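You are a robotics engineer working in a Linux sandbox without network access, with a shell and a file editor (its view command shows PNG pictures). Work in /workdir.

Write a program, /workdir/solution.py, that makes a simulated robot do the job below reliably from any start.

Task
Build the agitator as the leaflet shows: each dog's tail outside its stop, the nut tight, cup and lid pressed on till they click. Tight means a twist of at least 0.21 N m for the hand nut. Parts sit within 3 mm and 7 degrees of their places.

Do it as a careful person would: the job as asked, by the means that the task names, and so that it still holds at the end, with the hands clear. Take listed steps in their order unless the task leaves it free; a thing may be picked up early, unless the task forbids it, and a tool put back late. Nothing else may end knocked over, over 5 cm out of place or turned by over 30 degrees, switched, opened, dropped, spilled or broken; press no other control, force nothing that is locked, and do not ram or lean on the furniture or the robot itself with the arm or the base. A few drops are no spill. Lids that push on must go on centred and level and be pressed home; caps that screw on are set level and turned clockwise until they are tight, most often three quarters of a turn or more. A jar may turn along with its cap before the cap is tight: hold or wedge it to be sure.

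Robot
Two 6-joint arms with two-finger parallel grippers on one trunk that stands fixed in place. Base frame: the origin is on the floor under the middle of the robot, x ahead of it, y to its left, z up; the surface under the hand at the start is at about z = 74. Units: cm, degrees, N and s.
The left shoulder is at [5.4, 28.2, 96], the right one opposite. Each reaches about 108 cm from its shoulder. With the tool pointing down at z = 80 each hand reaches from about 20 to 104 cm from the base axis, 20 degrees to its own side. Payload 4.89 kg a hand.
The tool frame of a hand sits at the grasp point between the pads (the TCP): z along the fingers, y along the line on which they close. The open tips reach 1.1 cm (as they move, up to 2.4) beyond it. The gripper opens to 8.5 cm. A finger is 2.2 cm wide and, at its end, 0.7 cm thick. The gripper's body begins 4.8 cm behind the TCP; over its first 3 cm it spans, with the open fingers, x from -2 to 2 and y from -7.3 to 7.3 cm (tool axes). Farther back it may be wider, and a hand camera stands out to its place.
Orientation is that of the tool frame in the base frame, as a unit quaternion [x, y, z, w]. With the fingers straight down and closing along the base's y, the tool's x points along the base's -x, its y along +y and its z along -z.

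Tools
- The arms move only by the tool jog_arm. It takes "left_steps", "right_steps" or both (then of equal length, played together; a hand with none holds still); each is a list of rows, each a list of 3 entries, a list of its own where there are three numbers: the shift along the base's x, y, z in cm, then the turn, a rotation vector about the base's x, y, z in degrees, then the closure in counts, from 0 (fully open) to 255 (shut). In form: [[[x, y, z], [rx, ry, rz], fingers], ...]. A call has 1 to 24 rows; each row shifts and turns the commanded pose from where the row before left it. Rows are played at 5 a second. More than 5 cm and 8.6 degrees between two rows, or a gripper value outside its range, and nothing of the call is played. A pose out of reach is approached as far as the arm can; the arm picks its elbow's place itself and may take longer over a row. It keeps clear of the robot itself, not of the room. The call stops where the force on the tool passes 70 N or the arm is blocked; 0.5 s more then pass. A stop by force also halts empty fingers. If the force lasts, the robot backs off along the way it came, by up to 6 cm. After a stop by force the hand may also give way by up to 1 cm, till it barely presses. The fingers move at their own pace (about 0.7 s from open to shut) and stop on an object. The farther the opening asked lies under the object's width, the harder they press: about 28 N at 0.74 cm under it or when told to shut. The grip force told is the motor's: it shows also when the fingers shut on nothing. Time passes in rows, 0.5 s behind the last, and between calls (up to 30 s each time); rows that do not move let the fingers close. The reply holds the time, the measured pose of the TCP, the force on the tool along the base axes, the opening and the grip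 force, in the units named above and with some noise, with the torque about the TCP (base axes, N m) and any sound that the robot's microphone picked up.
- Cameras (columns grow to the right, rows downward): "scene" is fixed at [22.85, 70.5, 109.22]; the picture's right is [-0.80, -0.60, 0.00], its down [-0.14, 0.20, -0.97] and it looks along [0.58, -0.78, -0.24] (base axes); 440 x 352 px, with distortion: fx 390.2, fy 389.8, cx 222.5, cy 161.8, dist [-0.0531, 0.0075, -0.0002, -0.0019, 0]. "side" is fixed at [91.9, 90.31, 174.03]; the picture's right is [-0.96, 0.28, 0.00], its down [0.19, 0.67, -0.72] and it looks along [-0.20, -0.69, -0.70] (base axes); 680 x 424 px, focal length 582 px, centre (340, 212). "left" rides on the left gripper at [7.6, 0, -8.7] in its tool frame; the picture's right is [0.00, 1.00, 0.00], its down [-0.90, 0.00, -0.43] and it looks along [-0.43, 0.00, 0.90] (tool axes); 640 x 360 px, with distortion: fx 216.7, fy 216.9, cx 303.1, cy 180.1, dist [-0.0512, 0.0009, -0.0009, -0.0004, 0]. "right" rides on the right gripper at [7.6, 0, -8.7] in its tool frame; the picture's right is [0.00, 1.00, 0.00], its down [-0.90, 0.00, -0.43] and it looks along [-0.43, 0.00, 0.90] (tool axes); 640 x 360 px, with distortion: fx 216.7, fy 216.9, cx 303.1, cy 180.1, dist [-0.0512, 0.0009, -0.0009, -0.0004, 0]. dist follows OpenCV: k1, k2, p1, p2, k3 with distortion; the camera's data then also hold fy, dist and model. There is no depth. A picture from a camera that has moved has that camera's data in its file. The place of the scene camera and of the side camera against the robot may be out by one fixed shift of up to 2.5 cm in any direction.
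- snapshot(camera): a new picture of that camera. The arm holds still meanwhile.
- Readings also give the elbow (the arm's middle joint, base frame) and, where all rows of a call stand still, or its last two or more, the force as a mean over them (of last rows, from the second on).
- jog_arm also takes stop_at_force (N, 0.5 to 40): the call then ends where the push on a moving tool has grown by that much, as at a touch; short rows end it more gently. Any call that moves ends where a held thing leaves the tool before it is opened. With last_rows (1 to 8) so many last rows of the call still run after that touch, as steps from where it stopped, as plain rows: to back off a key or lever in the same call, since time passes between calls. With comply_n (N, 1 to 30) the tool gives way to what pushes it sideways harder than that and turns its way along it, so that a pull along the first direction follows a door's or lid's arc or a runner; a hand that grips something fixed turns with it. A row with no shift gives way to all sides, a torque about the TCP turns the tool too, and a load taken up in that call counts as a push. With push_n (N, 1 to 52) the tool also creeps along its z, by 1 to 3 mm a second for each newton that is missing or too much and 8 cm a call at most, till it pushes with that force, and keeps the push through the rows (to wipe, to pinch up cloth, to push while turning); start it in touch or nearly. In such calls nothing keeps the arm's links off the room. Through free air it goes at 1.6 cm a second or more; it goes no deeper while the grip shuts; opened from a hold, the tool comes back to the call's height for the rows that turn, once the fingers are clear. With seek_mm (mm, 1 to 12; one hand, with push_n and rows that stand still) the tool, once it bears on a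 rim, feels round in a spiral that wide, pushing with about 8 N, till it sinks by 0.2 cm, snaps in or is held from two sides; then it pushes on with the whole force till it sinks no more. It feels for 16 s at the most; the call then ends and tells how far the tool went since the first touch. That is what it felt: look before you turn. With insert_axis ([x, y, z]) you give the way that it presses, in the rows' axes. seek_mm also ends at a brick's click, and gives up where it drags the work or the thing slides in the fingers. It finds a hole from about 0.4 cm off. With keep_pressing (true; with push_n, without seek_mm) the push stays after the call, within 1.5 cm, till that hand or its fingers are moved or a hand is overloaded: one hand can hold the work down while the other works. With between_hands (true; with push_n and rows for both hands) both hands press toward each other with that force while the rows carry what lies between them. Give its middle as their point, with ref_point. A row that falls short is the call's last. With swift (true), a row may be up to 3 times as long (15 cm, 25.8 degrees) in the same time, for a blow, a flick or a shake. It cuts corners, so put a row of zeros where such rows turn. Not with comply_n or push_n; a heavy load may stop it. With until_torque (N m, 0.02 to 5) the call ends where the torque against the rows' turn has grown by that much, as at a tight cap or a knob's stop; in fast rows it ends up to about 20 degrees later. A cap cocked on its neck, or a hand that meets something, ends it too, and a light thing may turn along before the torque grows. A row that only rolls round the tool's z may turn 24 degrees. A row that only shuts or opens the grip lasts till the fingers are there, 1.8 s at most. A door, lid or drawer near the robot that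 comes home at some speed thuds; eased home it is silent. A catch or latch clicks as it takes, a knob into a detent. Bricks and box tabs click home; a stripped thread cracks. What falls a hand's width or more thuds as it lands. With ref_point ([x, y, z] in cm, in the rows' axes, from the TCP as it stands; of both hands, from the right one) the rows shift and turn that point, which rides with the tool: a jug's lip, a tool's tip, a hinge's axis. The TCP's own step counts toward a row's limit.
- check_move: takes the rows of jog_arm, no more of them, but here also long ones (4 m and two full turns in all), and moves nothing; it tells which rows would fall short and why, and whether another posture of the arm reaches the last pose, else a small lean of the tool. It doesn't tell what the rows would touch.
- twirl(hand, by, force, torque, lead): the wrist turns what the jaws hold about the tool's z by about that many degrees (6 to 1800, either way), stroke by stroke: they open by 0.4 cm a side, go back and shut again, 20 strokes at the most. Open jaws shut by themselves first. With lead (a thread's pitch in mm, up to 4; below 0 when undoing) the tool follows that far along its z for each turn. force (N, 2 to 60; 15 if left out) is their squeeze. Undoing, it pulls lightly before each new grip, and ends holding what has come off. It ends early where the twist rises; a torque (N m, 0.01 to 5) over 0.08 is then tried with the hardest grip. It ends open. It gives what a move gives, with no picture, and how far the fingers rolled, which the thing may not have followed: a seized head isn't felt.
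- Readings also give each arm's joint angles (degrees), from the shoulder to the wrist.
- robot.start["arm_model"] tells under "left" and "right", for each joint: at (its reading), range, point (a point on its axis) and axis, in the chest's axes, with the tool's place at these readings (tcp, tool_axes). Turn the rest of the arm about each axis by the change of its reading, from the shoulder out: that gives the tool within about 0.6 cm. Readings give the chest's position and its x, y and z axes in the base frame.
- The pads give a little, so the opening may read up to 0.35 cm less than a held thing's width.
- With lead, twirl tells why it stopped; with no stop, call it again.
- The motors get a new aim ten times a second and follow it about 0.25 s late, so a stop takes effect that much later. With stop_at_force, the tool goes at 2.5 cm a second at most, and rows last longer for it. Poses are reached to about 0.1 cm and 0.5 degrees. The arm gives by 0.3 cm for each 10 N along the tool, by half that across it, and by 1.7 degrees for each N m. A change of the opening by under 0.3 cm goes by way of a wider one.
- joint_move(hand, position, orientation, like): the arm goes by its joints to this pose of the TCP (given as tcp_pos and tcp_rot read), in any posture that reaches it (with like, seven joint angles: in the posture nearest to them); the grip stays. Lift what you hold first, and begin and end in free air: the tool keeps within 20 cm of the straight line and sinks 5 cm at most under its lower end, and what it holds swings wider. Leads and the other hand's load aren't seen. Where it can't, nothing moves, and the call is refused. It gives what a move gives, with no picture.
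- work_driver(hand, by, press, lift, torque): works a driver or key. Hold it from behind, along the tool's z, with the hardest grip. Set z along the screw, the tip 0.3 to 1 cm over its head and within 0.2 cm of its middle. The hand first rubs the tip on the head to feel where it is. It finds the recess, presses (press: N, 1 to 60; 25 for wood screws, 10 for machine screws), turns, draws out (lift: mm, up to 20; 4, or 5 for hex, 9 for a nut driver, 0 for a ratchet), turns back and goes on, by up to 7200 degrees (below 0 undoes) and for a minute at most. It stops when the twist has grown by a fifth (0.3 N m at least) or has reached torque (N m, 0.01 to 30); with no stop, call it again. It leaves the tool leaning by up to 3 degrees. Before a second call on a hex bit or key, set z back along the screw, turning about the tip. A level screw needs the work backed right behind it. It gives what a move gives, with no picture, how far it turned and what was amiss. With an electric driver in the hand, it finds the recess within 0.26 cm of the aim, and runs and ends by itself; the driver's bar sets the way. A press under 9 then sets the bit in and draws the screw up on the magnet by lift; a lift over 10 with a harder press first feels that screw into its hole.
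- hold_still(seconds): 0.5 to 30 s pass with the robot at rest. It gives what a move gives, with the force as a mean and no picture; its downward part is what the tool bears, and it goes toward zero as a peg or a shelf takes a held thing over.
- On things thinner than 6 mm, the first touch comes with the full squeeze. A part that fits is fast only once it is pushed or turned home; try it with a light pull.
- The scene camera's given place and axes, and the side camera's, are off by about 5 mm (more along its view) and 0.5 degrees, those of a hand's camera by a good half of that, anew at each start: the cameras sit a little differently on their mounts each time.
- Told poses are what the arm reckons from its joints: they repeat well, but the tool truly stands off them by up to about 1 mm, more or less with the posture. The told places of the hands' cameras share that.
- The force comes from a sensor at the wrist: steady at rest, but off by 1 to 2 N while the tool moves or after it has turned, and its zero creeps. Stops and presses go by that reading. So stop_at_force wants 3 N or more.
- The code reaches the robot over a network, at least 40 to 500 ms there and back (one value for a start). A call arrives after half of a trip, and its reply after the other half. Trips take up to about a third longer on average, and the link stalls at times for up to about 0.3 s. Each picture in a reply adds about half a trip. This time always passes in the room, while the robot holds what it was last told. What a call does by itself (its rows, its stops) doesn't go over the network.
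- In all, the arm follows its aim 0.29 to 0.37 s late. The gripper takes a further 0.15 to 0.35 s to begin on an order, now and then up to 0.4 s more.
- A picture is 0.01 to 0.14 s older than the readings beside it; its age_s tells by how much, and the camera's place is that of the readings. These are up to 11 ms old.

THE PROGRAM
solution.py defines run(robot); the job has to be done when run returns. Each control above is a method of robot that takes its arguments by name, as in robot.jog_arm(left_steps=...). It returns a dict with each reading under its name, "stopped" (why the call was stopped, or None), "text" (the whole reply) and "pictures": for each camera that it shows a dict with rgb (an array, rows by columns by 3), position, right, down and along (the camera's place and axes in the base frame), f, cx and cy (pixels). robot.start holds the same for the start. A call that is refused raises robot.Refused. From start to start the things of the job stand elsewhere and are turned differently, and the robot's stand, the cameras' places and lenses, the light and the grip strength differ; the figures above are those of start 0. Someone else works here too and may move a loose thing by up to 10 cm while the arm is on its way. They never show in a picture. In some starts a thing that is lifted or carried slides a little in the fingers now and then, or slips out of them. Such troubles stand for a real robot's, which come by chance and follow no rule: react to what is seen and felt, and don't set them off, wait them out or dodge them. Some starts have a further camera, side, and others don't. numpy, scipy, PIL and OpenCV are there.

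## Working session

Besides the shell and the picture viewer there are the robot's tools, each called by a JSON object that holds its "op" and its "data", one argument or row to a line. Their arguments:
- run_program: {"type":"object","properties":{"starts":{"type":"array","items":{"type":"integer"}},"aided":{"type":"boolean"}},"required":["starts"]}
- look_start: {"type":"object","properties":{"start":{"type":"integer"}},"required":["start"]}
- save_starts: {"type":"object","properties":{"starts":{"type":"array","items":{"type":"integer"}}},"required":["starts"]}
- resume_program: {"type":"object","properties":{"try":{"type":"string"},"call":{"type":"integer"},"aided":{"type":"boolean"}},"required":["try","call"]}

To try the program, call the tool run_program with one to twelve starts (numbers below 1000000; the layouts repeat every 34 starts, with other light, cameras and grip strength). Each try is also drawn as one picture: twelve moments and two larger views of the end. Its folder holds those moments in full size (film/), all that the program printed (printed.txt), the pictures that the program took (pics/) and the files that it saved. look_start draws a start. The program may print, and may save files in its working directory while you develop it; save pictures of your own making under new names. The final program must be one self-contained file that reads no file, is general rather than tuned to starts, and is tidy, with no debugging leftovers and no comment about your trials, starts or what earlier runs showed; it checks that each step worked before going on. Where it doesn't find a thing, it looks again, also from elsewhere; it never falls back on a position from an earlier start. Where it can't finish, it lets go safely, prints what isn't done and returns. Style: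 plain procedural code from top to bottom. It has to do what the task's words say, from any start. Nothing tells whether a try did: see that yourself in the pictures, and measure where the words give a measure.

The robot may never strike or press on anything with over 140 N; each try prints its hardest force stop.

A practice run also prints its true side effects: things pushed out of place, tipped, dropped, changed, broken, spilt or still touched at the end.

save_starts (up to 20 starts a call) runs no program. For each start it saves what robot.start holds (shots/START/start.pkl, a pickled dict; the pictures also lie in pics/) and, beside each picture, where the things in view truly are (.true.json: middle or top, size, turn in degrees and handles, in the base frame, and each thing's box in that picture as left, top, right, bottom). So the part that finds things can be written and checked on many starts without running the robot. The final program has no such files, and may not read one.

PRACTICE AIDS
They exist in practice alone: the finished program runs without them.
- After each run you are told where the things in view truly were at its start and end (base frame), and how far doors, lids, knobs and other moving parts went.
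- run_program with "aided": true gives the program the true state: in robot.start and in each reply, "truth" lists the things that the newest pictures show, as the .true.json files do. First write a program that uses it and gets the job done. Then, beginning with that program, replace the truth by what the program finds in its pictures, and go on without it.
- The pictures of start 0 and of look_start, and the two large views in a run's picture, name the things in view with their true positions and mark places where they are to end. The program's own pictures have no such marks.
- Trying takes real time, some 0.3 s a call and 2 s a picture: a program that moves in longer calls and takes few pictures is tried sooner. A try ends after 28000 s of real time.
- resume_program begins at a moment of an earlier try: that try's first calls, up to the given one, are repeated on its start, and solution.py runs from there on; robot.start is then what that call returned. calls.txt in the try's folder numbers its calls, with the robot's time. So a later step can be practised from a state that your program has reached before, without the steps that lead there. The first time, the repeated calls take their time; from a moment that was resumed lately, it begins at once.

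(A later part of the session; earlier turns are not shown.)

```bash
cd /workdir
for s in 1 14 18 32; do echo "=== $s"; grep -n -B9 'slipped out' runs/019_start$s/log.txt | grep -v '^--' | cut -c1-330; done
```

```text
=== 1
138-[ 82  169.4] look 031 right noise 0.94 mount [7.62, 0.02, -8.58]
139-[ 82  169.4] fit 031 cam table by [-0.03, 0.06, 0.08] [0.0, 0.0, -0.2] at [71.97, -37.31, 74.92] [0.0, 0.0] -35.4 agree [0.68, 258.0]  err [0.07, -0.01, 0.02] 0.6 tilt 0
140-[ 83  170.9]    jog_arm r 1 [-0.02, 0.15, 0.06] [-0.1, -0.0, -0.2] 173  -> [71.78, -37.15, 80.26] F [-0.6, 1.6, -0.6] T [-0.27, -0.14, -0.09] w 2.73 0.0  
141-[ 84  173.2]    jog_arm r 7 [0.0, 0.0, -2.07] [0.0, 0.0, 0.0] 173 {'stop_at_force': 6} -> [71.81, -37.17, 78.42] F [-0.2, 0.3, 4.6] T [0.0, 0.02, 0.0] w 2.73 0.0  
142-[ 85  175.2]    jog_arm r 2 [0.0, 0.0, 0.0] [0.0, 0.0, 0.0] 255  -> [71.81, -37.13, 78.41] F [-0.5, 0.8, 5.5] T [-0.02, 0.05, 0.01] w 2.08 39.5  
143-[ 86  176.7]    jog_arm r 3 [0.0, 0.0, 1.0] [0.0, 0.0, 0.0] 255  -> [71.79, -37.15, 79.21] F [-0.4, 0.0, -0.2] T [0.02, -0.07, 0.0] w 2.08 40.2  
144-[ 87  176.7] look 032 right noise 0.95 mount [7.6, 0.04, -8.65]
145-[ 87  176.7] fit 032 cam hand by [0.03, 0.06, 0.0] [-0.3, 0.0, -1.3] at [72.01, -37.22, 75.72] [-0.3, 0.1] -36.4 agree [0.53, 190.0]  err [0.11, -0.02, 0.02] -1.4 tilt 0
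146-[ 88  179.3]    jog_arm r 17 [12.65, 37.48, 24.38] [0.3, 0.0, 36.0] 255  -> [71.86, -37.24, 98.17] F [0.6, -0.7, -0.8] T [0.08, 0.02, 0.04] w 0.0 32.5 STOP stopped in row 8 (right hand): the held thing left the tool; the commanded pose is now the measured one 
147:[ 88  179.3] PRINT cam: the cam slipped out of the fingers
233-[139  281.9]    jog_arm r 1 [0.02, 0.13, -3.91] [-0.0, 0.0, 0.5] 147  -> [80.24, -26.18, 80.74] F [-0.1, -1.4, -0.2] T [0.21, 0.0, 0.09] w 3.6 0.1  
234-[140  281.9] look 053 right noise 1.09 mount [7.58, -0.04, -8.67]
235-[140  281.9] fit 053 dog table by [0.02, -0.0, 0.02] [0.0, 0.0, -0.3] at [80.02, -25.56, 74.85] [0.0, 0.0] -48.8 agree [0.9, 66.0]  err [0.06, -0.06, -0.05] 0.2 tilt 0
236-[141  284.9]    jog_arm r 8 [0.0, 0.0, -2.14] [0.0, 0.0, 0.0] 147 {'stop_at_force': 6} -> [80.28, -26.21, 78.58] F [-0.9, -0.9, 0.4] T [0.11, -0.12, 0.02] w 3.55 0.1  
237-[142  286.8]    jog_arm r 2 [0.0, 0.0, 0.0] [0.0, 0.0, 0.0] 255  -> [80.28, -26.22, 78.61] F [-0.6, -0.8, 0.3] T [0.11, -0.09, 0.03] w 2.35 39.7  
238-[143  288.2]    jog_arm r 3 [0.0, 0.0, 1.0] [0.0, 0.0, 0.0] 255  -> [80.25, -26.21, 79.56] F [-0.8, -0.2, -1.0] T [0.06, -0.13, -0.01] w 2.35 39.6  
239-[144  288.2] look 054 right noise 1.1 mount [7.59, -0.03, -8.66]
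240-[144  288.2] fit 054 dog hand by [0.05, 0.05, -0.0] [0.2, -0.4, 0.1] at [80.1, -25.56, 75.8] [0.2, -0.4] -48.4 agree [0.84, 44.0]  err [0.13, -0.06, -0.1] 0.6 tilt 1
241-[145  292.4]    jog_arm r 15 [1.49, 26.08, 24.45] [-0.0, 0.4, -63.8] 255  -> [81.33, -6.93, 104.04] F [-1.1, -0.4, -1.3] T [0.0, -0.23, -0.01] w 0.0 32.1 STOP stopped in row 15 (right hand): the held thing left the tool; the commanded pose is now the measured one {'heard': 'thud'}
242:[145  292.4] PRINT dog: the dog slipped out of the fingers
=== 14
592-[375  687.3]    jog_arm r 1 [0.02, 0.06, -3.87] [0.2, 0.1, 0.2] 181  -> [85.3, -26.74, 85.88] F [0.1, 0.2, 0.2] T [0.02, -0.01, -0.02] w 2.5 0.0  
593-[376  687.3] look 083 right noise 1.32 mount [7.59, -0.02, -8.62]
594-[376  687.3] fit 083 cup table by [-0.01, -0.02, 0.05] [0.0, 0.0, 0.1] at [85.51, -22.25, 74.91] [0.0, 0.0] 0.1 agree [0.8, 212.0]  err [0.11, -0.05, 0.01] 1.1 tilt 0
595-[377  690.0]    jog_arm r 8 [0.0, 0.0, -2.17] [0.0, 0.0, 0.0] 181 {'stop_at_force': 6} -> [85.3, -26.75, 83.67] F [-0.1, -0.4, 0.0] T [0.06, -0.01, 0.02] w 2.5 0.0  
596-[378  691.9]    jog_arm r 2 [0.0, 0.0, 0.0] [0.0, 0.0, 0.0] 255  -> [85.29, -26.74, 83.67] F [-0.3, 0.6, 0.1] T [-0.09, -0.04, 0.0] w 0.48 37.6  
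597-[379  693.2]    jog_arm r 3 [0.0, 0.0, 1.0] [0.0, 0.0, 0.0] 255  -> [85.26, -26.75, 84.68] F [-0.4, 0.2, -1.0] T [-0.08, -0.05, -0.03] w 0.48 37.2  
598-[380  693.2] look 084 right noise 1.36 mount [7.59, -0.04, -8.64]
599-[380  693.2] fit 084 cup hand by [0.19, 0.07, 0.08] [0.6, -0.2, -1.4] at [85.66, -22.15, 76.0] [0.6, -0.2] -1.3 agree [0.79, 159.0]  err [0.06, 0.05, 0.1] 0.7 tilt 1
600-[381  697.4]    jog_arm r 13 [-4.9, 20.71, 24.31] [-0.7, 0.2, 14.6] 255  -> [80.36, -6.02, 109.05] F [-0.5, 0.4, -0.2] T [-0.08, -0.06, -0.01] w 0.0 31.9 STOP stopped in row 13 (right hand): the held thing left the tool; the commanded pose is now the measured one {'heard': 'thud'}
601:[381  697.4] PRINT cup: the cup slipped out of the fingers
=== 18
306-[183  321.5] look 059 right noise 0.82 mount [7.66, 0.04, -8.67]
307-[183  321.5] fit 059 dog table by [-0.0, -0.01, 0.01] [0.0, 0.0, -0.4] at [77.72, -33.9, 74.89] [0.0, 0.0] -152.4 agree [0.84, 67.0]  err [0.13, 0.06, -0.01] -0.4 tilt 0
308-[184  322.7]    jog_arm r 1 [0.06, -0.05, 0.06] [0.0, -0.1, -0.4] 147  -> [76.95, -33.76, 80.86] F [0.1, 0.9, -0.7] T [-0.16, 0.01, -0.04] w 3.65 0.0  
309-[185  325.1]    jog_arm r 8 [0.0, 0.0, -2.22] [0.0, 0.0, 0.0] 147 {'stop_at_force': 6} -> [76.96, -33.76, 78.62] F [-0.5, 0.2, 0.3] T [0.0, -0.05, 0.02] w 3.65 0.0  
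310-[186  326.9]    jog_arm r 2 [0.0, 0.0, 0.0] [0.0, 0.0, 0.0] 255  -> [76.96, -33.76, 78.63] F [0.1, 0.3, 0.3] T [-0.04, 0.0, 0.0] w 2.35 26.6  
311-[187  328.3]    jog_arm r 3 [0.0, 0.0, 1.0] [0.0, 0.0, 0.0] 255  -> [76.97, -33.78, 79.59] F [0.4, -0.3, -0.1] T [0.05, 0.03, -0.03] w 2.35 26.1  
312-[188  328.3] look 060 right noise 0.82 mount [7.67, 0.08, -8.66]
313-[188  328.3] fit 060 dog hand by [0.17, 0.1, -0.01] [-0.0, -0.5, -0.2] at [77.88, -33.83, 75.83] [-0.0, -0.5] -152.7 agree [0.72, 46.0]  err [0.2, 0.03, 0.03] -1.7 tilt 0
314-[189  332.1]    jog_arm r 17 [6.79, 36.15, 24.46] [-0.1, 0.4, 39.5] 255  -> [80.9, -12.85, 104.13] F [-0.6, -0.5, -0.2] T [0.05, -0.07, 0.03] w 0.0 19.8 STOP stopped in row 15 (right hand): the held thing left the tool; the commanded pose is now the measured one {'heard': 'thud'}
315:[189  332.1] PRINT dog: the dog slipped out of the fingers
368-[220  395.0] look 074 right noise 1.04 mount [7.64, 0.04, -8.64]
369-[220  395.0] fit 074 dog table by [0.0, -0.0, 0.02] [0.0, 0.0, -0.7] at [81.32, -14.62, 74.9] [0.0, 0.0] -169.3 agree [0.85, 67.0]  err [0.15, 0.11, -0.0] -0.3 tilt 0
370-[221  396.3]    jog_arm r 1 [0.06, -0.07, -0.03] [0.0, 0.2, -0.6] 147  -> [80.69, -14.51, 80.84] F [0.3, 0.4, 0.1] T [-0.05, 0.05, -0.03] w 3.59 0.0  
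371-[222  398.7]    jog_arm r 8 [0.0, 0.0, -2.19] [0.0, 0.0, 0.0] 147 {'stop_at_force': 6} -> [80.72, -14.51, 78.6] F [0.1, -0.3, 0.2] T [0.07, 0.02, 0.0] w 3.59 0.0  
372-[223  400.2]    jog_arm r 2 [0.0, 0.0, 0.0] [0.0, 0.0, 0.0] 255  -> [80.73, -14.5, 78.62] F [0.1, -0.3, 0.9] T [0.07, 0.0, 0.0] w 2.35 26.6  
373-[224  401.6]    jog_arm r 3 [0.0, 0.0, 1.0] [0.0, 0.0, 0.0] 255  -> [80.7, -14.49, 79.63] F [-0.1, 0.1, -0.3] T [-0.03, -0.03, -0.01] w 2.35 27.2  
374-[225  401.6] look 075 right noise 1.01 mount [7.64, 0.06, -8.7]
375-[225  401.6] fit 075 dog hand by [0.2, -0.0, 0.01] [0.1, -0.4, 0.2] at [81.52, -14.61, 75.91] [-0.0, -0.3] -168.8 agree [0.79, 45.0]  err [0.15, 0.01, 0.01] -0.8 tilt 1
376-[226  405.8]    jog_arm r 14 [3.27, 16.82, 24.37] [-0.1, 0.3, 56.2] 255  -> [83.97, 2.35, 104.15] F [0.0, -2.0, -0.5] T [0.26, -0.02, 0.08] w 0.0 21.9 STOP stopped in row 14 (right hand): the held thing left the tool; the commanded pose is now the measured one {'heard': 'thud'}
377:[226  405.8] PRINT dog: the dog slipped out of the fingers
968-[640 1085.8]    jog_arm l 1 [-0.02, -0.08, -3.84] [-0.1, -0.1, -1.8] 147  -> [73.33, -11.85, 80.79] F [0.5, -0.8, -0.5] T [0.08, 0.05, 0.03] w 3.56 0.1  
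969-[641 1085.8] look 174 left noise 2.24 mount [7.61, -0.04, -8.5]
970-[641 1085.8] fit 174 dog table by [0.01, 0.01, -0.04] [0.0, 0.0, 0.6] at [73.79, -11.43, 74.84] [0.0, 0.0] -121.2 agree [0.52, 66.0]  err [1.04, 0.59, -0.06] -136.2 tilt 180
971-[642 1088.4]    jog_arm l 8 [0.0, 0.0, -2.22] [0.0, 0.0, 0.0] 147 {'stop_at_force': 6} -> [73.3, -11.84, 78.55] F [-0.4, -0.5, 0.2] T [0.08, -0.06, 0.05] w 3.56 0.1  
972-[643 1090.2]    jog_arm l 2 [0.0, 0.0, 0.0] [0.0, 0.0, 0.0] 255  -> [73.3, -11.84, 78.55] F [0.0, 0.0, 0.4] T [0.01, 0.01, 0.02] w 2.4 26.5  
973-[644 1091.5]    jog_arm l 3 [0.0, 0.0, 1.0] [0.0, 0.0, 0.0] 255  -> [73.27, -11.81, 79.53] F [0.2, -0.9, 0.3] T [0.13, 0.03, 0.0] w 2.4 27.0  
974-[645 1091.5] look 175 left noise 2.19 mount [7.56, -0.08, -8.55]
975-[645 1091.5] fit 175 dog hand by [0.01, -0.02, 0.0] [-0.1, -0.0, 0.4] at [73.76, -11.44, 75.82] [-0.1, -0.0] -121.6 agree [0.41, 42.0]  err [1.01, 0.58, -0.08] -136.6 tilt 180
976-[646 1094.7]    jog_arm l 12 [11.03, 14.6, 24.39] [0.1, 0.0, 7.4] 255  -> [77.73, -5.98, 104.13] F [-0.2, 0.4, 0.2] T [-0.07, -0.02, -0.02] w 0.0 21.8 STOP stopped in row 11 (left hand): the held thing left the tool; the commanded pose is now the measured one {'heard': 'thud'}
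977:[646 1094.7] PRINT dog: the dog slipped out of the fingers
=== 32
98-[ 58  109.2]    jog_arm l 1 [0.01, -0.07, -3.83] [-0.1, -0.0, -0.1] 191  -> [39.45, 87.84, 88.35] F [-0.3, 0.9, 1.0] T [-0.05, -0.05, 0.02] w 2.11 0.1  
99-[ 59  109.2] look 024 left noise 1.23 mount [7.69, 0.01, -8.53]
100-[ 59  109.2] fit 024 auger table by [-0.02, -0.01, 0.07] [0.0, 0.0, 0.1] at [43.08, 85.83, 74.9] [0.0, 0.0] 0.1 agree [0.79, 190.0]  err [-0.12, -0.07, -0.0] -19.9 tilt 0
101-[ 60  111.8]    jog_arm l 8 [0.0, 0.0, -2.12] [0.0, 0.0, 0.0] 191 {'stop_at_force': 6} -> [39.45, 87.85, 86.14] F [1.0, -1.0, 0.3] T [0.15, 0.14, -0.07] w 2.11 0.0  
102-[ 61  113.7]    jog_arm l 2 [0.0, 0.0, 0.0] [0.0, 0.0, 0.0] 255  -> [39.45, 87.84, 86.1] F [0.9, -0.8, 0.2] T [0.14, 0.2, -0.08] w 0.48 32.7  
103-[ 62  115.1]    jog_arm l 3 [0.0, 0.0, 1.0] [0.0, 0.0, 0.0] 255  -> [39.5, 87.8, 87.1] F [0.8, -0.3, -1.7] T [0.07, 0.17, -0.07] w 0.48 32.4  
104-[ 63  115.1] look 025 left noise 1.16 mount [7.69, 0.03, -8.58]
105-[ 63  115.1] fit 025 auger hand by [0.05, -0.67, -0.04] [-1.4, -2.0, -2.9] at [43.21, 85.14, 75.86] [-1.3, -2.0] -2.7 agree [0.75, 169.0]  err [0.11, -0.26, 0.06] -15.7 tilt 1
106-[ 64  117.6]    jog_arm l 13 [10.53, -21.51, 24.41] [1.7, 1.7, -25.2] 255  -> [39.49, 87.9, 106.71] F [1.3, -0.5, -0.9] T [0.06, 0.17, -0.07] w 0.0 25.1 STOP stopped in row 8 (left hand): the held thing left the tool; the commanded pose is now the measured one 
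107:[ 64  117.6] PRINT auger: the auger slipped out of the fingers
```

```bash
cd /workdir && awk '/CHECKPOINT dog2/{f=1} f{print} /S1@/{if(f)exit}' runs/019_start5/log.txt | cut -c1-260 | sed 's/the force on the tool changed.*//'; grep FOUND -m 16 runs/019_start5/log.txt; grep 'board' runs/019_start5/log.txt | head -1
```

```text
[120  207.7] CHECKPOINT dog2
[120  207.7] NOTE | 120:dog
[120  207.7] PLAN {'cost': 18.967867317634326, 'hand': 'right', 'way': (-90, 0, -0.59, 2.38), 'lean': 5, 'pick': np.float64(11.963345620563516), 'put': np.float64(67.26584958465418), 'target': 1}
[120  207.7] NOTE r5p/19
[121  212.3]    jog_arm r 14 [-19.28, -23.0, -18.33] [-0.4, 0.3, -55.0] 147  -> [63.85, -41.38, 84.46] F [-1.0, 0.2, 1.4] T [0.0, -0.11, -0.02] w 3.59 0.1  
[122  212.3] look 044 right noise 1.69 mount [7.62, 0.06, -8.64]
[122  212.3] fit 044 dog table by [0.05, 0.04, 0.0] [0.0, 0.0, 0.0] at [64.05, -41.87, 74.83] [0.0, 0.0] 102.0 agree [0.75, 67.0]  err [0.07, 0.1, -0.07] 1.0 tilt 0
[123  213.6]    jog_arm r 1 [0.01, 0.07, -3.82] [0.1, -0.5, 0.0] 147  -> [63.86, -41.34, 80.65] F [-1.1, 0.1, 1.7] T [0.0, -0.1, 0.01] w 3.59 0.1  
[124  213.6] look 045 right noise 1.72 mount [7.63, 0.07, -8.67]
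[124  213.6] fit 045 dog table by [0.0, 0.02, 0.03] [0.0, 0.0, 1.2] at [64.05, -41.86, 74.86] [0.0, 0.0] 103.2 agree [0.78, 67.0]  err [0.07, 0.11, -0.04] 2.2 tilt 0
[125  214.8]    jog_arm r 1 [-0.01, 0.04, 0.02] [-0.2, 0.2, 1.2] 147  -> [63.84, -41.33, 80.66] F [-0.7, 0.0, 2.2] T [0.01, -0.02, -0.01] w 3.59 0.1  
[126  217.2]    jog_arm r 8 [0.0, 0.0, -2.19] [0.0, 0.0, 0.0] 147 {'stop_at_force': 6} -> [63.76, -41.31, 78.53] F [0.1, -0.3, -0.3] T [0.05, 0.0, 0.01] w 3.59 0.1  
[127  219.1]    jog_arm r 2 [0.0, 0.0, 0.0] [0.0, 0.0, 0.0] 255  -> [63.76, -41.29, 78.55] F [-0.1, -0.5, 0.3] T [0.08, -0.01, 0.0] w 2.4 21.0  
[128  220.4]    jog_arm r 3 [0.0, 0.0, 1.0] [0.0, 0.0, 0.0] 255  -> [63.78, -41.31, 79.5] F [-0.1, 0.1, -1.0] T [-0.01, -0.04, -0.01] w 2.4 20.7  
[129  220.4] look 046 right noise 1.69 mount [7.57, 0.04, -8.66]
[129  220.4] fit 046 dog hand by [0.02, 0.05, 0.0] [0.1, 0.1, -0.1] at [64.08, -41.8, 75.81] [0.1, 0.1] 102.9 agree [0.69, 41.0]  err [0.11, 0.07, 0.01] 1.9 tilt 1
[130  224.8]    jog_arm r 16 [18.12, 28.62, 24.47] [-0.0, -0.1, 54.3] 255  -> [81.85, -12.64, 103.93] F [-0.3, 0.3, -2.5] T [-0.07, -0.08, 0.01] w 2.4 20.8  
[131  224.8] look 047 right noise 1.93 mount [7.61, -0.04, -8.63]
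[131  224.8] fit 047 base table by [0.02, -0.03, 0.08] [0.0, 0.0, 0.2] at [82.56, -15.38, 74.91] [0.0, 0.0] 0.2 agree [0.52, 633.0]  err [-0.04, 0.02, 0.01] 0.2 tilt 0
[131  224.8] fit 047 cam built by [0.0, -0.03, 0.0] [0.0, 0.0, 0.0] at [82.51, -15.38, 93.97] [0.0, 0.0] 0.4 agree [0.35, 241.0]  err [0.01, 0.02, 0.07] 0.4 tilt 0
[131  224.8] fit 047 dog hand by [0.07, 0.04, -0.0] [0.4, -0.1, -0.2] at [82.5, -12.69, 100.23] [0.4, 0.3] 157.2 agree [0.59, 39.0]  err [0.03, 0.2, 0.03] 2.2 tilt 1
[132  226.4]    jog_arm r 1 [-0.03, -0.08, -0.0] [-0.4, -0.3, 0.2] 255  -> [81.83, -12.77, 103.89] F [0.4, 1.0, -2.3] T [-0.17, 0.03, 0.01] w 2.4 20.7  
[133  229.0]    jog_arm r 9 [0.0, 0.0, -4.14] [0.0, 0.0, 0.0] 255 {'stop_at_force': 6} -> [81.84, -12.77, 99.78] F [-1.0, -1.0, 0.5] T [0.14, -0.17, 0.02] w 2.4 20.5  
[134  229.0] look 048 right noise 2.02 mount [7.57, 0.01, -8.67]
[134  229.0] fit 048 base table by [0.0, 0.04, 0.06] [0.0, 0.0, -0.0] at [82.56, -15.34, 74.89] [0.0, 0.0] 0.2 agree [0.51, 561.0]  err [-0.04, 0.06, -0.01] 0.2 tilt 0
[134  229.0] fit 048 cam built by [-0.0, -0.0, -0.0] [0.0, 0.0, 1.6] at [82.5, -15.35, 93.94] [0.0, 0.0] 2.0 agree [0.3, 224.0]  err [0.0, 0.05, 0.04] 2.0 tilt 0
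[134  229.0] fit 048 dog hand by [0.04, 0.04, 0.0] [0.1, 0.0, -0.3] at [82.49, -12.82, 96.09] [-0.0, -0.0] 157.0 agree [0.4, 40.0]  err [0.02, 0.17, -0.01] 2.0 tilt 0
[135  230.6]    jog_arm r 1 [-0.07, 0.05, -0.15] [0.0, 0.0, 2.0] 255  -> [81.78, -12.65, 99.6] F [-0.1, -0.5, 0.0] T [0.07, -0.04, 0.03] w 2.4 20.8  
[136  231.6]    jog_arm r 1 [-0.01, -0.05, 0.02] [0.0, 0.1, -0.1] 255  -> [81.77, -12.78, 99.58] F [0.0, -0.4, -0.4] T [0.06, -0.01, 0.02] w 2.4 20.2  
[137  232.6]    jog_arm r 1 [-0.0, 0.04, 0.04] [-0.0, 0.0, -0.1] 255  -> [81.79, -12.66, 99.68] F [-0.3, -0.5, -0.9] T [0.07, -0.05, 0.0] w 2.4 20.1  
[138  233.6]    jog_arm r 1 [-0.02, -0.04, -0.03] [0.0, -0.1, -0.1] 255  -> [81.79, -12.68, 99.69] F [-0.4, -0.2, -0.1] T [0.03, -0.08, 0.01] w 2.4 20.8  
[139  236.5]    jog_arm r 11 [0.0, 0.0, -1.06] [0.0, 0.0, 0.0] 255 {'stop_at_force': 4} -> [81.8, -12.73, 98.92] F [0.0, -0.6, -0.7] T [0.1, 0.0, 0.0] w 2.4 21.0 STOP stopped in row 11 (right hand): 
[140  237.5]    jog_arm r 1 [0.0, 0.0, 0.71] [0.0, 0.0, 0.0] 255  -> [81.8, -12.71, 99.65] F [0.0, -0.4, -0.9] T [0.07, 0.0, 0.0] w 2.4 20.7  
[141  240.5]    jog_arm r 11 [0.0, 0.0, -1.02] [0.0, 0.0, 0.0] 255 {'stop_at_force': 4} -> [81.77, -12.72, 98.68] F [0.2, -0.3, 1.1] T [0.05, 0.02, 0.03] w 2.4 20.6  
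[142  240.5] look 049 right noise 1.99 mount [7.58, -0.01, -8.67]
[142  240.5] fit 049 base table by [0.01, -0.01, 0.08] [0.0, 0.0, 1.6] at [82.57, -15.35, 74.91] [0.0, 0.0] 1.8 agree [0.45, 535.0]  err [-0.03, 0.05, 0.01] 1.8 tilt 0
[143  244.1]    jog_arm r 12 [0.0, 0.0, -1.13] [0.0, 0.0, 0.0] 255 {'stop_at_force': 4} -> [81.8, -12.72, 97.92] F [-0.5, -0.1, 0.9] T [-0.01, -0.08, -0.02] w 2.4 21.0 STOP stopped in row 12 (right hand): 
[143  244.1] NOTE x2 -0.13
[144  245.7]    jog_arm r 2 [0.0, 0.0, 0.0] [0.0, 0.0, 0.0] 166  -> [81.8, -12.73, 97.93] F [-0.6, 0.2, -0.1] T [-0.04, -0.05, -0.02] w 3.0 0.0  
[145  246.9]    jog_arm r 2 [0.0, 0.0, 5.0] [0.0, 0.0, 0.0] 166  -> [81.77, -12.72, 102.89] F [-0.6, 0.3, -0.5] T [-0.04, -0.08, -0.03] w 3.0 0.0  
[146  246.9] look 050 right noise 1.93 mount [7.6, 0.0, -8.69]
[146  246.9] fit 050 base table by [-0.03, -0.02, 0.14] [0.0, 0.0, 1.2] at [82.54, -15.38, 74.97] [0.0, 0.0] 3.0 agree [0.49, 601.0]  err [-0.06, 0.02, 0.07] 3.0 tilt 0
[146  246.9] fit 050 dog built by [0.1, -0.03, 0.01] [0.0, 0.0, -0.1] at [82.37, -12.83, 94.43] [0.0, 0.0] 161.7 agree [0.34, 67.0]  err [-0.0, 0.03, 0.13] 3.7 tilt 0
[146  246.9] SEATED False dog merit 0.16  err [-0.11, 0.07, 0.12] 3.8 tilt 0
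[146  246.9] NOTE m0.16
[146  246.9] PRINT dog: the dog does not show in its seat
[147  248.7]    jog_arm r 2 [0.0, 0.0, 0.0] [0.0, 0.0, 0.0] 148  -> [81.78, -12.73, 102.91] F [-0.6, 0.2, -0.1] T [-0.03, -0.08, -0.03] w 3.59 0.1  
[147  248.7] NOTE S1@147
[ 34   59.3] FOUND base table [82.58, -15.39, 74.83] 0.0 merit 0.72
[ 34   59.3] FOUND leaflet table [98.49, -38.39, 74.83] -0.1 merit 0.44
[ 34   59.3] FOUND cup table [88.64, -35.88, 74.83] 0.0 merit 0.63
[ 34   59.3] FOUND auger table [72.28, 26.03, 74.83] -0.0 merit 0.49
[ 34   59.3] FOUND lid table [85.71, -51.17, 74.83] 0.0 merit 0.72
[ 34   59.3] FOUND disc table [69.45, 10.77, 74.83] -0.0 merit 0.49
[ 34   59.3] FOUND cam table [77.83, -35.89, 74.83] 11.2 merit 0.5
[ 34   59.3] FOUND ring table [84.4, 11.19, 74.83] 0.0 merit 0.56
[ 34   59.3] FOUND nut table [87.3, 4.12, 74.83] -0.0 merit 0.55
[ 34   59.3] FOUND dog table [64.0, -41.91, 74.83] 102.0 merit 0.65
[ 34   59.3] FOUND dog table [73.42, -47.81, 74.83] -119.7 merit 0.65
[ 34   59.3] FOUND dog table [67.55, -48.25, 74.83] 71.1 merit 0.67
[ 34   59.3] FOUND dog table [94.37, -47.8, 74.83] -121.9 merit 0.71
[173  295.4] FOUND base table [82.54, -15.3, 74.97] 0.3 merit 0.7
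[173  295.4] FOUND auger built [82.54, -15.3, 85.42] 0.8 merit 0.53
[173  295.4] FOUND cam built [82.48, -15.31, 94.02] 2.0 merit 0.44
[ 34   59.3] board 74.83 cam [-0.06, -0.22, 0.03, -0.44, 0.02, 0.2] [0.12, 0.03, -0.11, -0.01, 0.01, -0.02] wall [87.43, -70.05, 73.85] [-0.0, 1.0, 0.0]
```

```bash
cd /workdir && awk '/CHECKPOINT cam1/{f=1} f{print} /S2@/{if(f)exit}' runs/019_start32/log.txt | grep -v 'look 0' | cut -c1-300 | sed 's/the force on the tool changed.*//'; grep thud runs/019_start8/log.txt | cut -c1-250
```

```text
[116  215.5] CHECKPOINT cam1
[116  215.5] NOTE | 116:cam
[116  215.5] PLAN {'cost': 0.4995745981321317, 'hand': 'left', 'way': (0, 0, 0, 2.1), 'lean': 0, 'pick': np.float64(8.894493559956121), 'put': np.float64(44.42799085169024), 'target': 0}
[116  215.5] NOTE l0/0
[117  220.3]    jog_arm l 18 [22.03, -41.16, -17.76] [7.8, -18.5, -30.7] 173  -> [72.01, 25.16, 83.85] F [0.2, 0.0, -1.1] T [-0.02, 0.0, 0.03] w 2.69 0.1  
[118  220.3] fit 045 cam table by [0.12, -0.06, -0.0] [0.0, 0.0, 0.5] at [72.03, 25.1, 74.82] [0.0, 0.0] 9.4 agree [0.61, 255.0]  err [-0.07, -0.1, -0.08] 0.4 tilt 0
[119  221.6]    jog_arm l 1 [0.02, -0.06, -3.79] [-0.2, -0.4, 0.6] 173  -> [72.01, 25.18, 80.02] F [0.2, 0.2, -0.7] T [-0.05, 0.01, 0.02] w 2.69 0.1  
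[120  221.6] fit 046 cam table by [-0.0, 0.0, -0.04] [0.0, 0.0, -0.0] at [72.03, 25.1, 74.78] [0.0, 0.0] 9.4 agree [0.45, 224.0]  err [-0.07, -0.1, -0.12] 0.4 tilt 0
[121  222.9]    jog_arm l 1 [0.02, -0.08, -0.0] [-0.1, 0.3, 0.1] 173  -> [72.04, 25.09, 80.07] F [0.3, 0.0, -1.0] T [-0.02, 0.04, 0.02] w 2.69 0.1  
[122  225.3]    jog_arm l 8 [0.0, 0.0, -2.25] [0.0, 0.0, 0.0] 173 {'stop_at_force': 6} -> [72.03, 25.09, 78.25] F [-0.1, 0.1, 1.1] T [-0.01, -0.01, 0.01] w 2.69 0.0 STOP stopped in row 8 (left hand): 
[122  225.3] PRINT cam: the fingers met something over the cam
[123  227.0]    jog_arm l 2 [0.0, 0.0, 0.0] [0.0, 0.0, 0.0] 158  -> [72.03, 25.09, 78.25] F [-0.1, -0.3, 0.4] T [0.04, -0.03, 0.01] w 3.2 0.1  
[123  227.0] NOTE S1@123
[124  232.2]    jog_arm l 22 [-35.62, 45.26, 25.57] [0.3, -0.1, 33.7] 158  -> [36.47, 70.37, 103.74] F [0.5, 0.3, 1.1] T [-0.02, 0.05, -0.05] w 3.2 0.2  
[126  234.9]    jog_arm l 8 [4.47, -11.94, 0.08] [14.7, -26.0, -28.2] 158  -> [40.92, 58.41, 103.84] F [0.2, -0.1, 0.8] T [-0.05, 0.05, -0.05] w 3.2 0.1  
[128  237.2]    jog_arm l 6 [-9.18, 14.34, -0.02] [0.3, 9.9, -35.0] 158  -> [31.81, 72.81, 103.86] F [-0.8, -0.3, -1.1] T [0.01, -0.18, 0.04] w 3.2 0.1  
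[130  241.8]    jog_arm l 18 [-11.26, 4.97, -0.04] [-17.1, 25.2, 107.9] 158  -> [20.41, 77.76, 103.85] F [1.6, 0.8, 2.3] T [-0.02, 0.23, -0.15] w 3.2 0.0  
[132  244.7]    jog_arm l 9 [13.31, -7.47, -0.03] [28.7, 8.3, 37.6] 158  -> [33.83, 70.3, 103.83] F [1.7, 0.8, 4.0] T [-0.29, 0.14, -0.09] w 3.2 0.0  
[134  247.8]    jog_arm l 10 [-5.71, -1.39, -0.01] [-5.6, -13.2, 65.0] 158  -> [28.06, 68.92, 103.81] F [2.5, 0.9, 4.2] T [-0.16, 0.35, -0.16] w 3.2 0.1  
[136  253.2]    jog_arm l 22 [29.88, -16.47, 0.01] [0.3, 0.0, -179.2] 158  -> [58.03, 52.45, 103.84] F [-0.8, 0.1, 0.0] T [-0.03, -0.11, -0.01] w 3.2 0.0  
[138  255.4]    jog_arm l 5 [-4.79, -4.26, -0.02] [7.3, -28.6, 6.0] 158  -> [53.16, 48.14, 103.83] F [0.0, 0.3, 0.7] T [-0.12, 0.02, -0.07] w 3.2 0.1  
[140  258.1]    jog_arm l 8 [12.41, -3.53, -0.01] [-6.6, 6.8, 55.0] 158  -> [65.6, 44.63, 103.82] F [1.1, 1.6, 1.9] T [-0.37, 0.14, -0.08] w 3.2 0.1  
[142  262.6]    jog_arm l 17 [4.15, -7.78, 0.0] [-12.5, 28.2, -97.3] 158  -> [69.65, 36.84, 103.86] F [-1.5, -0.1, -1.6] T [0.06, -0.15, 0.03] w 3.2 0.1  
[144  265.9]    jog_arm l 11 [-2.1, 5.32, -0.04] [-22.7, -17.7, -54.9] 158  -> [67.59, 42.13, 103.88] F [-2.7, -0.7, -3.9] T [-0.02, -0.42, 0.2] w 3.2 0.1  
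[146  269.0]    jog_arm l 10 [-8.72, 1.2, -0.06] [13.7, -4.5, -58.9] 158  -> [58.87, 43.34, 103.79] F [-3.7, -1.5, -5.3] T [0.27, -0.54, 0.17] w 3.2 0.1  
[147  269.0] FOUND base table [52.06, 62.63, 74.91] 44.1 merit 0.66
[147  269.0] FOUND ring built [52.06, 62.63, 84.51] -0.2 merit 0.36
[147  269.0] FOUND auger built [52.06, 62.63, 85.36] -0.3 merit 0.57
[147  269.0] FOUND leaflet table [79.94, 56.71, 74.82] 44.2 merit 0.44
[147  269.0] FOUND cup table [66.64, 47.49, 74.82] -0.0 merit 0.64
[147  269.0] FOUND lid table [83.91, 36.03, 74.82] 0.0 merit 0.74
[147  269.0] FOUND disc table [21.62, 95.28, 74.82] 0.0 merit 0.54
[147  269.0] FOUND cam table [71.95, 25.13, 74.82] 8.9 merit 0.51
[147  269.0] FOUND rest table [25.03, 76.18, 74.82] 0.0 merit 0.74
[147  269.0] FOUND nut table [28.26, 82.48, 74.82] 0.0 merit 0.64
[147  269.0] FOUND dog table [52.86, 37.84, 74.82] -32.3 merit 0.76
[147  269.0] FOUND dog table [63.4, 31.04, 74.82] -143.0 merit 0.74
[147  269.0] FOUND dog table [62.76, 38.01, 74.82] -10.4 merit 0.74
[147  269.0] FOUND dog table [57.5, 44.15, 74.82] -72.6 merit 0.72
[147  269.0] board 74.82 cam [0.16, 0.12, -0.18, 0.08, -0.04, -0.29] [0.0, 0.0, 0.0, 0.0, 0.0, 0.0] wall [87.74, 16.74, 73.72] [-0.71, 0.7, 0.0]
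[147  269.0] PLAN {'cost': 0.4946176717475264, 'hand': 'left', 'way': (0, 0, 0, 2.1), 'lean': 0, 'pick': np.float64(8.905999390625373), 'put': np.float64(44.14965390544091), 'target': 0}
[147  269.0] NOTE l0/0
[148  289.2]    jog_arm l 24 [13.08, -18.21, -19.93] [0.1, -0.1, 147.5] 173  -> [71.96, 25.11, 83.91] F [-0.5, 0.0, 0.3] T [0.0, -0.1, 0.0] w 2.69 0.1  
[149  289.2] fit 059 cam table by [0.08, -0.07, -0.0] [0.0, 0.0, 0.3] at [72.02, 25.06, 74.81] [0.0, 0.0] 9.2 agree [0.64, 255.0]  err [-0.08, -0.04, -0.09] 0.2 tilt 0
[150  290.6]    jog_arm l 1 [0.06, -0.05, -3.86] [-0.2, -0.1, 0.2] 173  -> [72.03, 25.05, 80.1] F [-0.3, -0.3, 0.1] T [0.06, -0.06, 0.01] w 2.69 0.0  
[151  290.6] fit 060 cam table by [0.01, -0.0, -0.04] [0.0, 0.0, -0.0] at [72.03, 25.06, 74.78] [0.0, 0.0] 9.2 agree [0.5, 219.0]  err [-0.07, -0.04, -0.12] 0.2 tilt 0
[152  293.3]    jog_arm l 8 [0.0, 0.0, -2.28] [0.0, 0.0, 0.0] 173 {'stop_at_force': 6} -> [72.06, 25.06, 78.28] F [-0.3, 0.4, 0.6] T [-0.02, -0.03, -0.01] w 2.69 0.1 STOP stopped in row 8 (left hand): 
[152  293.3] PRINT cam: the fingers met something over the cam
[153  294.8]    jog_arm l 2 [0.0, 0.0, 0.0] [0.0, 0.0, 0.0] 158  -> [72.06, 25.06, 78.28] F [-0.4, -0.1, -0.2] T [0.01, -0.07, 0.01] w 3.2 0.2  
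[153  294.8] NOTE S2@153
[ 55  116.9]    jog_arm l 2 [0.0, 0.0, 0.0] [0.0, 0.0, 0.0] 71  -> [86.28, -7.22, 94.72] F [-0.4, -0.3, 0.7] T [0.05, 0.0, 0.02] w 6.11 0.2  {'heard': 'thud'}
[427  824.7] NOTE | end 427 825s ['thud', 'snap', 'snap']
[427  824.7] PRINT | 0:ring S0@4 t-0.09 l30/13 x1 +0.09 m0.54 | 57:auger l30/17 x1 +0.03 m0.72 | 80:cam r15/5 x1 -0.01 m0.34 | 101:dog r15p/21 x1 -0.14 m0.32 | 125:dog r20p/23 x1 -0.21 m0.33 | 145:dog r20/34 x1 -0.07 m0.29 | 166:dog r15p/40 x1 -0.12 
```

```bash
cd /workdir && awk '/CHECKPOINT dog3/{f=1} f{print} /S1@/{if(f)exit}' runs/019_start5/log.txt | cut -c1-230 | sed 's/the force on the tool changed.*//' | grep -E 'fit|PLAN|stop_at_force.: 4' | sed 's/T \[.*w / w /'; grep PLAN runs/019_start5/log.txt | cut -c1-200
```

```text
[279  459.4] PLAN {'cost': 18.154841673041474, 'hand': 'right', 'way': (-90, 0, -0.59, 2.38), 'lean': 5, 'pick': np.float64(-18.466347335083682), 'put': np.float64(64.84274517354277), 'target': 1}
[281  477.4] fit 084 dog table by [0.05, 0.04, -0.0] [0.0, 0.0, 0.5] at [67.57, -48.11, 74.83] [0.0, 0.0] 72.0 agree [0.72, 67.0]  err [0.11, 0.07, -0.07] 2.0 tilt 0
[283  478.6] fit 085 dog table by [0.03, 0.0, -0.05] [0.0, 0.0, -0.2] at [67.59, -48.11, 74.78] [0.0, 0.0] 71.8 agree [0.62, 67.0]  err [0.13, 0.07, -0.12] 1.8 tilt 0
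[287  484.3] fit 086 dog hand by [0.06, 0.02, 0.01] [0.1, 0.1, -0.1] at [67.65, -48.06, 75.76] [0.1, 0.1] 71.9 agree [0.57, 41.0]  err [0.18, 0.02, -0.14] 0.9 tilt 0
[289  489.1] fit 087 base table by [-0.01, 0.01, 0.1] [0.0, 0.0, 0.4] at [82.57, -15.34, 74.93] [0.0, 0.0] 0.8 agree [0.46, 689.0]  err [-0.03, 0.06, 0.03] 0.8 tilt 0
[289  489.1] fit 087 cam built by [0.02, 0.02, 0.0] [0.0, 0.0, 1.6] at [82.58, -15.42, 94.0] [0.0, 0.0] -0.2 agree [0.32, 217.0]  err [-0.02, -0.02, 0.1] -1.2 tilt 0
[289  489.1] fit 087 dog hand by [0.1, 0.09, 0.01] [0.1, -0.1, 0.3] at [82.77, -12.82, 100.28] [0.3, -0.1] 155.2 agree [0.59, 38.0]  err [0.11, 0.19, -0.12] 2.2 tilt 0
[292  493.2] fit 088 base table by [-0.02, -0.0, 0.1] [0.0, 0.0, 0.3] at [82.55, -15.34, 74.93] [0.0, 0.0] 1.0 agree [0.46, 612.0]  err [-0.05, 0.06, 0.03] 1.0 tilt 0
[292  493.2] fit 088 cam built by [-0.0, 0.02, 0.0] [0.0, 0.0, 1.2] at [82.55, -15.4, 94.0] [0.0, 0.0] 1.3 agree [0.31, 201.0]  err [-0.05, -0.0, 0.1] 0.3 tilt 0
[292  493.2] fit 088 dog hand by [0.04, 0.08, 0.01] [-0.1, 0.1, -0.1] at [82.55, -12.83, 96.06] [-0.3, 0.1] 156.5 agree [0.29, 41.0]  err [0.08, 0.16, -0.14] 1.5 tilt 0
[297  499.3]    jog_arm r 10 [0.0, 0.0, -0.97] [0.0, 0.0, 0.0] 255 {'stop_at_force': 4} -> [81.91, -12.74, 99.46] F [0.0, -1.0, 1.3]  w 4 (right hand): 
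[299  501.9]    jog_arm r 10 [0.0, 0.0, -0.97] [0.0, 0.0, 0.0] 255 {'stop_at_force': 4} -> [81.91, -12.73, 99.45] F [1.0, 0.1, 0.7]  w 5 (right hand): 
[305  508.6]    jog_arm r 10 [0.0, 0.0, -1.0] [0.0, 0.0, 0.0] 255 {'stop_at_force': 4} -> [81.91, -12.76, 99.45] F [0.3, 0.1, 0.3]  w 5 (right hand): 
[307  509.6] fit 089 base table by [0.02, 0.02, 0.13] [0.0, 0.0, 0.2] at [82.57, -15.32, 74.96] [0.0, 0.0] 1.2 agree [0.47, 606.0]  err [-0.03, 0.08, 0.06] 1.2 tilt 0
[307  509.6] fit 089 cam built by [-0.0, -0.01, 0.01] [0.0, 0.0, -0.3] at [82.57, -15.39, 94.04] [0.0, 0.0] 1.2 agree [0.34, 195.0]  err [-0.03, 0.01, 0.14] 1.2 tilt 0
[307  509.6] fit 089 dog hand by [0.06, 0.11, 0.02] [-0.1, 0.1, -0.0] at [82.55, -12.82, 95.94] [-0.3, -0.1] 158.7 agree [0.33, 39.0]  err [0.08, 0.25, -0.16] 1.7 tilt 0
[311  515.0]    jog_arm r 10 [0.0, 0.0, -0.96] [0.0, 0.0, 0.0] 255 {'stop_at_force': 4} -> [81.92, -12.64, 99.46] F [0.4, 0.1, 0.9]  w 5 (right hand): 
[317  521.9]    jog_arm r 11 [0.0, 0.0, -1.03] [0.0, 0.0, 0.0] 255 {'stop_at_force': 4} -> [81.84, -12.76, 99.45] F [0.4, -0.1, 1.1]  w 6 (right hand): 
[320  525.7]    jog_arm r 11 [0.0, 0.0, -1.08] [0.0, 0.0, 0.0] 255 {'stop_at_force': 4} -> [81.94, -12.78, 99.45] F [-0.1, -0.2, 0.8]  w 6 (right hand): the force on the tool chan
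[322  526.7] fit 090 base table by [0.0, -0.01, 0.11] [0.0, 0.0, -0.2] at [82.57, -15.33, 74.94] [0.0, 0.0] 1.1 agree [0.46, 574.0]  err [-0.03, 0.07, 0.04] 1.1 tilt 0
[322  526.7] fit 090 cam built by [0.01, -0.02, 0.01] [0.0, 0.0, -0.5] at [82.58, -15.42, 94.03] [0.0, 0.0] 0.5 agree [0.28, 191.0]  err [-0.02, -0.02, 0.13] 0.5 tilt 0
[322  526.7] fit 090 dog hand by [0.03, 0.1, 0.02] [-0.1, 0.1, -0.1] at [82.56, -12.83, 95.95] [0.2, -0.3] 158.1 agree [0.27, 39.0]  err [0.09, 0.24, -0.15] 1.1 tilt 0
[327  532.9]    jog_arm r 10 [0.0, 0.0, -0.98] [0.0, 0.0, 0.0] 255 {'stop_at_force': 4} -> [81.89, -12.63, 99.46] F [0.7, 0.0, 1.4]  w 5 (right hand): 
[330  536.6]    jog_arm r 10 [0.0, 0.0, -1.0] [0.0, 0.0, 0.0] 255 {'stop_at_force': 4} -> [81.91, -12.83, 99.48] F [0.0, 0.3, 1.2]  w 5 (right hand): the force on the tool chang
[336  543.5]    jog_arm r 11 [0.0, 0.0, -1.0] [0.0, 0.0, 0.0] 255 {'stop_at_force': 4} -> [82.11, -12.71, 99.47] F [-0.4, 0.1, 1.8]  w 6 (right hand): the force on the tool change
[338  544.5] fit 091 base table by [-0.03, -0.0, 0.13] [0.0, 0.0, 0.9] at [82.54, -15.33, 74.96] [0.0, 0.0] 1.9 agree [0.42, 581.0]  err [-0.06, 0.07, 0.06] 1.9 tilt 0
[338  544.5] fit 091 cam built by [-0.0, 0.02, -0.0] [0.0, 0.0, -1.7] at [82.55, -15.4, 94.05] [0.0, 0.0] -0.3 agree [0.28, 196.0]  err [-0.05, 0.0, 0.25] -0.3 tilt 1
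[338  544.5] fit 091 dog hand by [0.03, 0.08, 0.01] [-0.1, 0.1, -0.1] at [82.73, -12.82, 95.96] [-0.3, -0.2] 157.5 agree [0.28, 39.0]  err [0.06, 0.16, -0.14] 1.5 tilt 0
[343  550.7]    jog_arm r 11 [0.0, 0.0, -1.01] [0.0, 0.0, 0.0] 255 {'stop_at_force': 4} -> [81.9, -12.61, 99.47] F [0.4, -0.6, 1.8]  w 5 (right hand): the force on the tool change
[349  557.3]    jog_arm r 10 [0.0, 0.0, -0.95] [0.0, 0.0, 0.0] 255 {'stop_at_force': 4} -> [82.01, -12.85, 99.47] F [1.1, 0.3, 0.8]  w 5 (right hand): the force on the tool change
[352  561.1]    jog_arm r 11 [0.0, 0.0, -1.03] [0.0, 0.0, 0.0] 255 {'stop_at_force': 4} -> [82.03, -12.55, 99.46] F [-0.2, -0.2, 2.3]  w 5 (right hand): the force on the tool chang
[354  562.1] fit 092 base table by [0.02, -0.02, 0.09] [0.0, 0.0, -0.8] at [82.56, -15.35, 74.92] [0.0, 0.0] 1.1 agree [0.44, 584.0]  err [-0.04, 0.05, 0.02] 1.1 tilt 0
[354  562.1] fit 092 cam built by [-0.01, 0.0, 0.0] [0.0, 0.0, 0.1] at [82.55, -15.41, 94.02] [0.0, 0.0] -1.1 agree [0.25, 199.0]  err [-0.05, -0.01, 0.12] -1.1 tilt 1
[354  562.1] fit 092 dog hand by [0.05, 0.1, 0.01] [0.0, 0.0, -0.1] at [82.65, -12.62, 95.96] [0.1, -0.0] 156.8 agree [0.29, 39.0]  err [0.08, 0.16, -0.14] 0.8 tilt 0
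[356  565.2]    jog_arm r 11 [0.0, 0.0, -1.05] [0.0, 0.0, 0.0] 255 {'stop_at_force': 4} -> [81.87, -12.83, 99.47] F [-0.6, -0.1, 0.9]  w 5 (right hand): 
[360  569.7]    jog_arm r 10 [0.0, 0.0, -1.0] [0.0, 0.0, 0.0] 255 {'stop_at_force': 4} -> [82.17, -12.73, 99.47] F [0.2, -0.2, 0.5]  w 5 (right hand): 
[362  573.7]    jog_arm r 11 [0.0, 0.0, 4.38] [0.0, 0.0, 0.0] 255 {'stop_at_force': 4} -> [82.19, -12.76, 103.82] F [-0.3, -1.0, -0.3]  w 2.35 20.7  
[364  581.9]    jog_arm r 17 [0.0, 0.0, -2.5] [0.0, 0.0, 0.0] 255 {'stop_at_force': 4} -> [67.68, -47.43, 78.32] F [-0.3, -0.5, 0.1]  w 16 (right hand): the force on the tool chang
[ 34   59.3] PLAN {'cost': 12.37461582322291, 'hand': 'right', 'way': (None, 0, 0, 5.76), 'lean': 30, 'pick': np.float64(19.154253735912363), 'put': np.float64(4.15685249709545), 'target': 0}
[ 55  107.8] PLAN {'cost': 17.45258257138885, 'hand': 'right', 'way': (None, 0, 4.15, 0.5), 'lean': 35, 'pick': np.float64(30.740360441173863), 'put': np.float64(4.182471411537172), 'target': 0}
[ 78  145.4] PLAN {'cost': np.float64(3.211192474220792), 'hand': 'right', 'way': (0, 0, 0, 2.1), 'lean': 5, 'pick': np.float64(11.18307825253136), 'put': np.float64(-0.5319252092330734), 'target': 0}
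[ 98  174.0] PLAN {'cost': 18.731000403084686, 'hand': 'right', 'way': (90, 0, 0.59, 2.38), 'lean': 5, 'pick': np.float64(-29.687379271489533), 'put': np.float64(427.48355655842573), 'target': 3}
[120  207.7] PLAN {'cost': 18.967867317634326, 'hand': 'right', 'way': (-90, 0, -0.59, 2.38), 'lean': 5, 'pick': np.float64(11.963345620563516), 'put': np.float64(67.26584958465418), 'target': 1}
[173  295.4] PLAN {'cost': 18.30199400131252, 'hand': 'right', 'way': (-90, 0, -0.59, 2.38), 'lean': 5, 'pick': np.float64(-19.286288157432907), 'put': np.float64(69.03771754655367), 'target': 1}
[279  459.4] PLAN {'cost': 18.154841673041474, 'hand': 'right', 'way': (-90, 0, -0.59, 2.38), 'lean': 5, 'pick': np.float64(-18.466347335083682), 'put': np.float64(64.84274517354277), 'target': 1}
[391  629.6] PLAN {'cost': 18.16845868722468, 'hand': 'right', 'way': (-90, 0, -0.59, 2.38), 'lean': 5, 'pick': np.float64(-18.4247132066984), 'put': np.float64(65.26152849887251), 'target': 1}
[488  781.5] PLAN {'cost': 18.145054457305445, 'hand': 'right', 'way': (-90, 0, -0.59, 2.38), 'lean': 5, 'pick': np.float64(-17.50041236432179), 'put': np.float64(65.24837657264118), 'target': 1}
[597  945.0] PLAN {'cost': 18.165740419126042, 'hand': 'right', 'way': (-90, 0, -0.59, 2.38), 'lean': 5, 'pick': np.float64(-16.690268190121998), 'put': np.float64(65.36295388066401), 'target': 1}
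[704 1109.2] PLAN {'cost': 18.247126083699133, 'hand': 'right', 'way': (-90, 0, -0.59, 2.38), 'lean': 5, 'pick': np.float64(-14.970508673293565), 'put': np.float64(66.31970122294018), 'target': 1}
[812 1276.8] PLAN {'cost': 18.197515146618585, 'hand': 'right', 'way': (-90, 0, -0.59, 2.38), 'lean': 5, 'pick': np.float64(-16.73359171704554), 'put': np.float64(66.53508162131834), 'target': 1}
[931 1455.2] PLAN {'cost': 18.163391098028296, 'hand': 'right', 'way': (-90, 0, -0.59, 2.38), 'lean': 5, 'pick': np.float64(-15.553287768372925), 'put': np.float64(64.29670002480924), 'target': 1}
```

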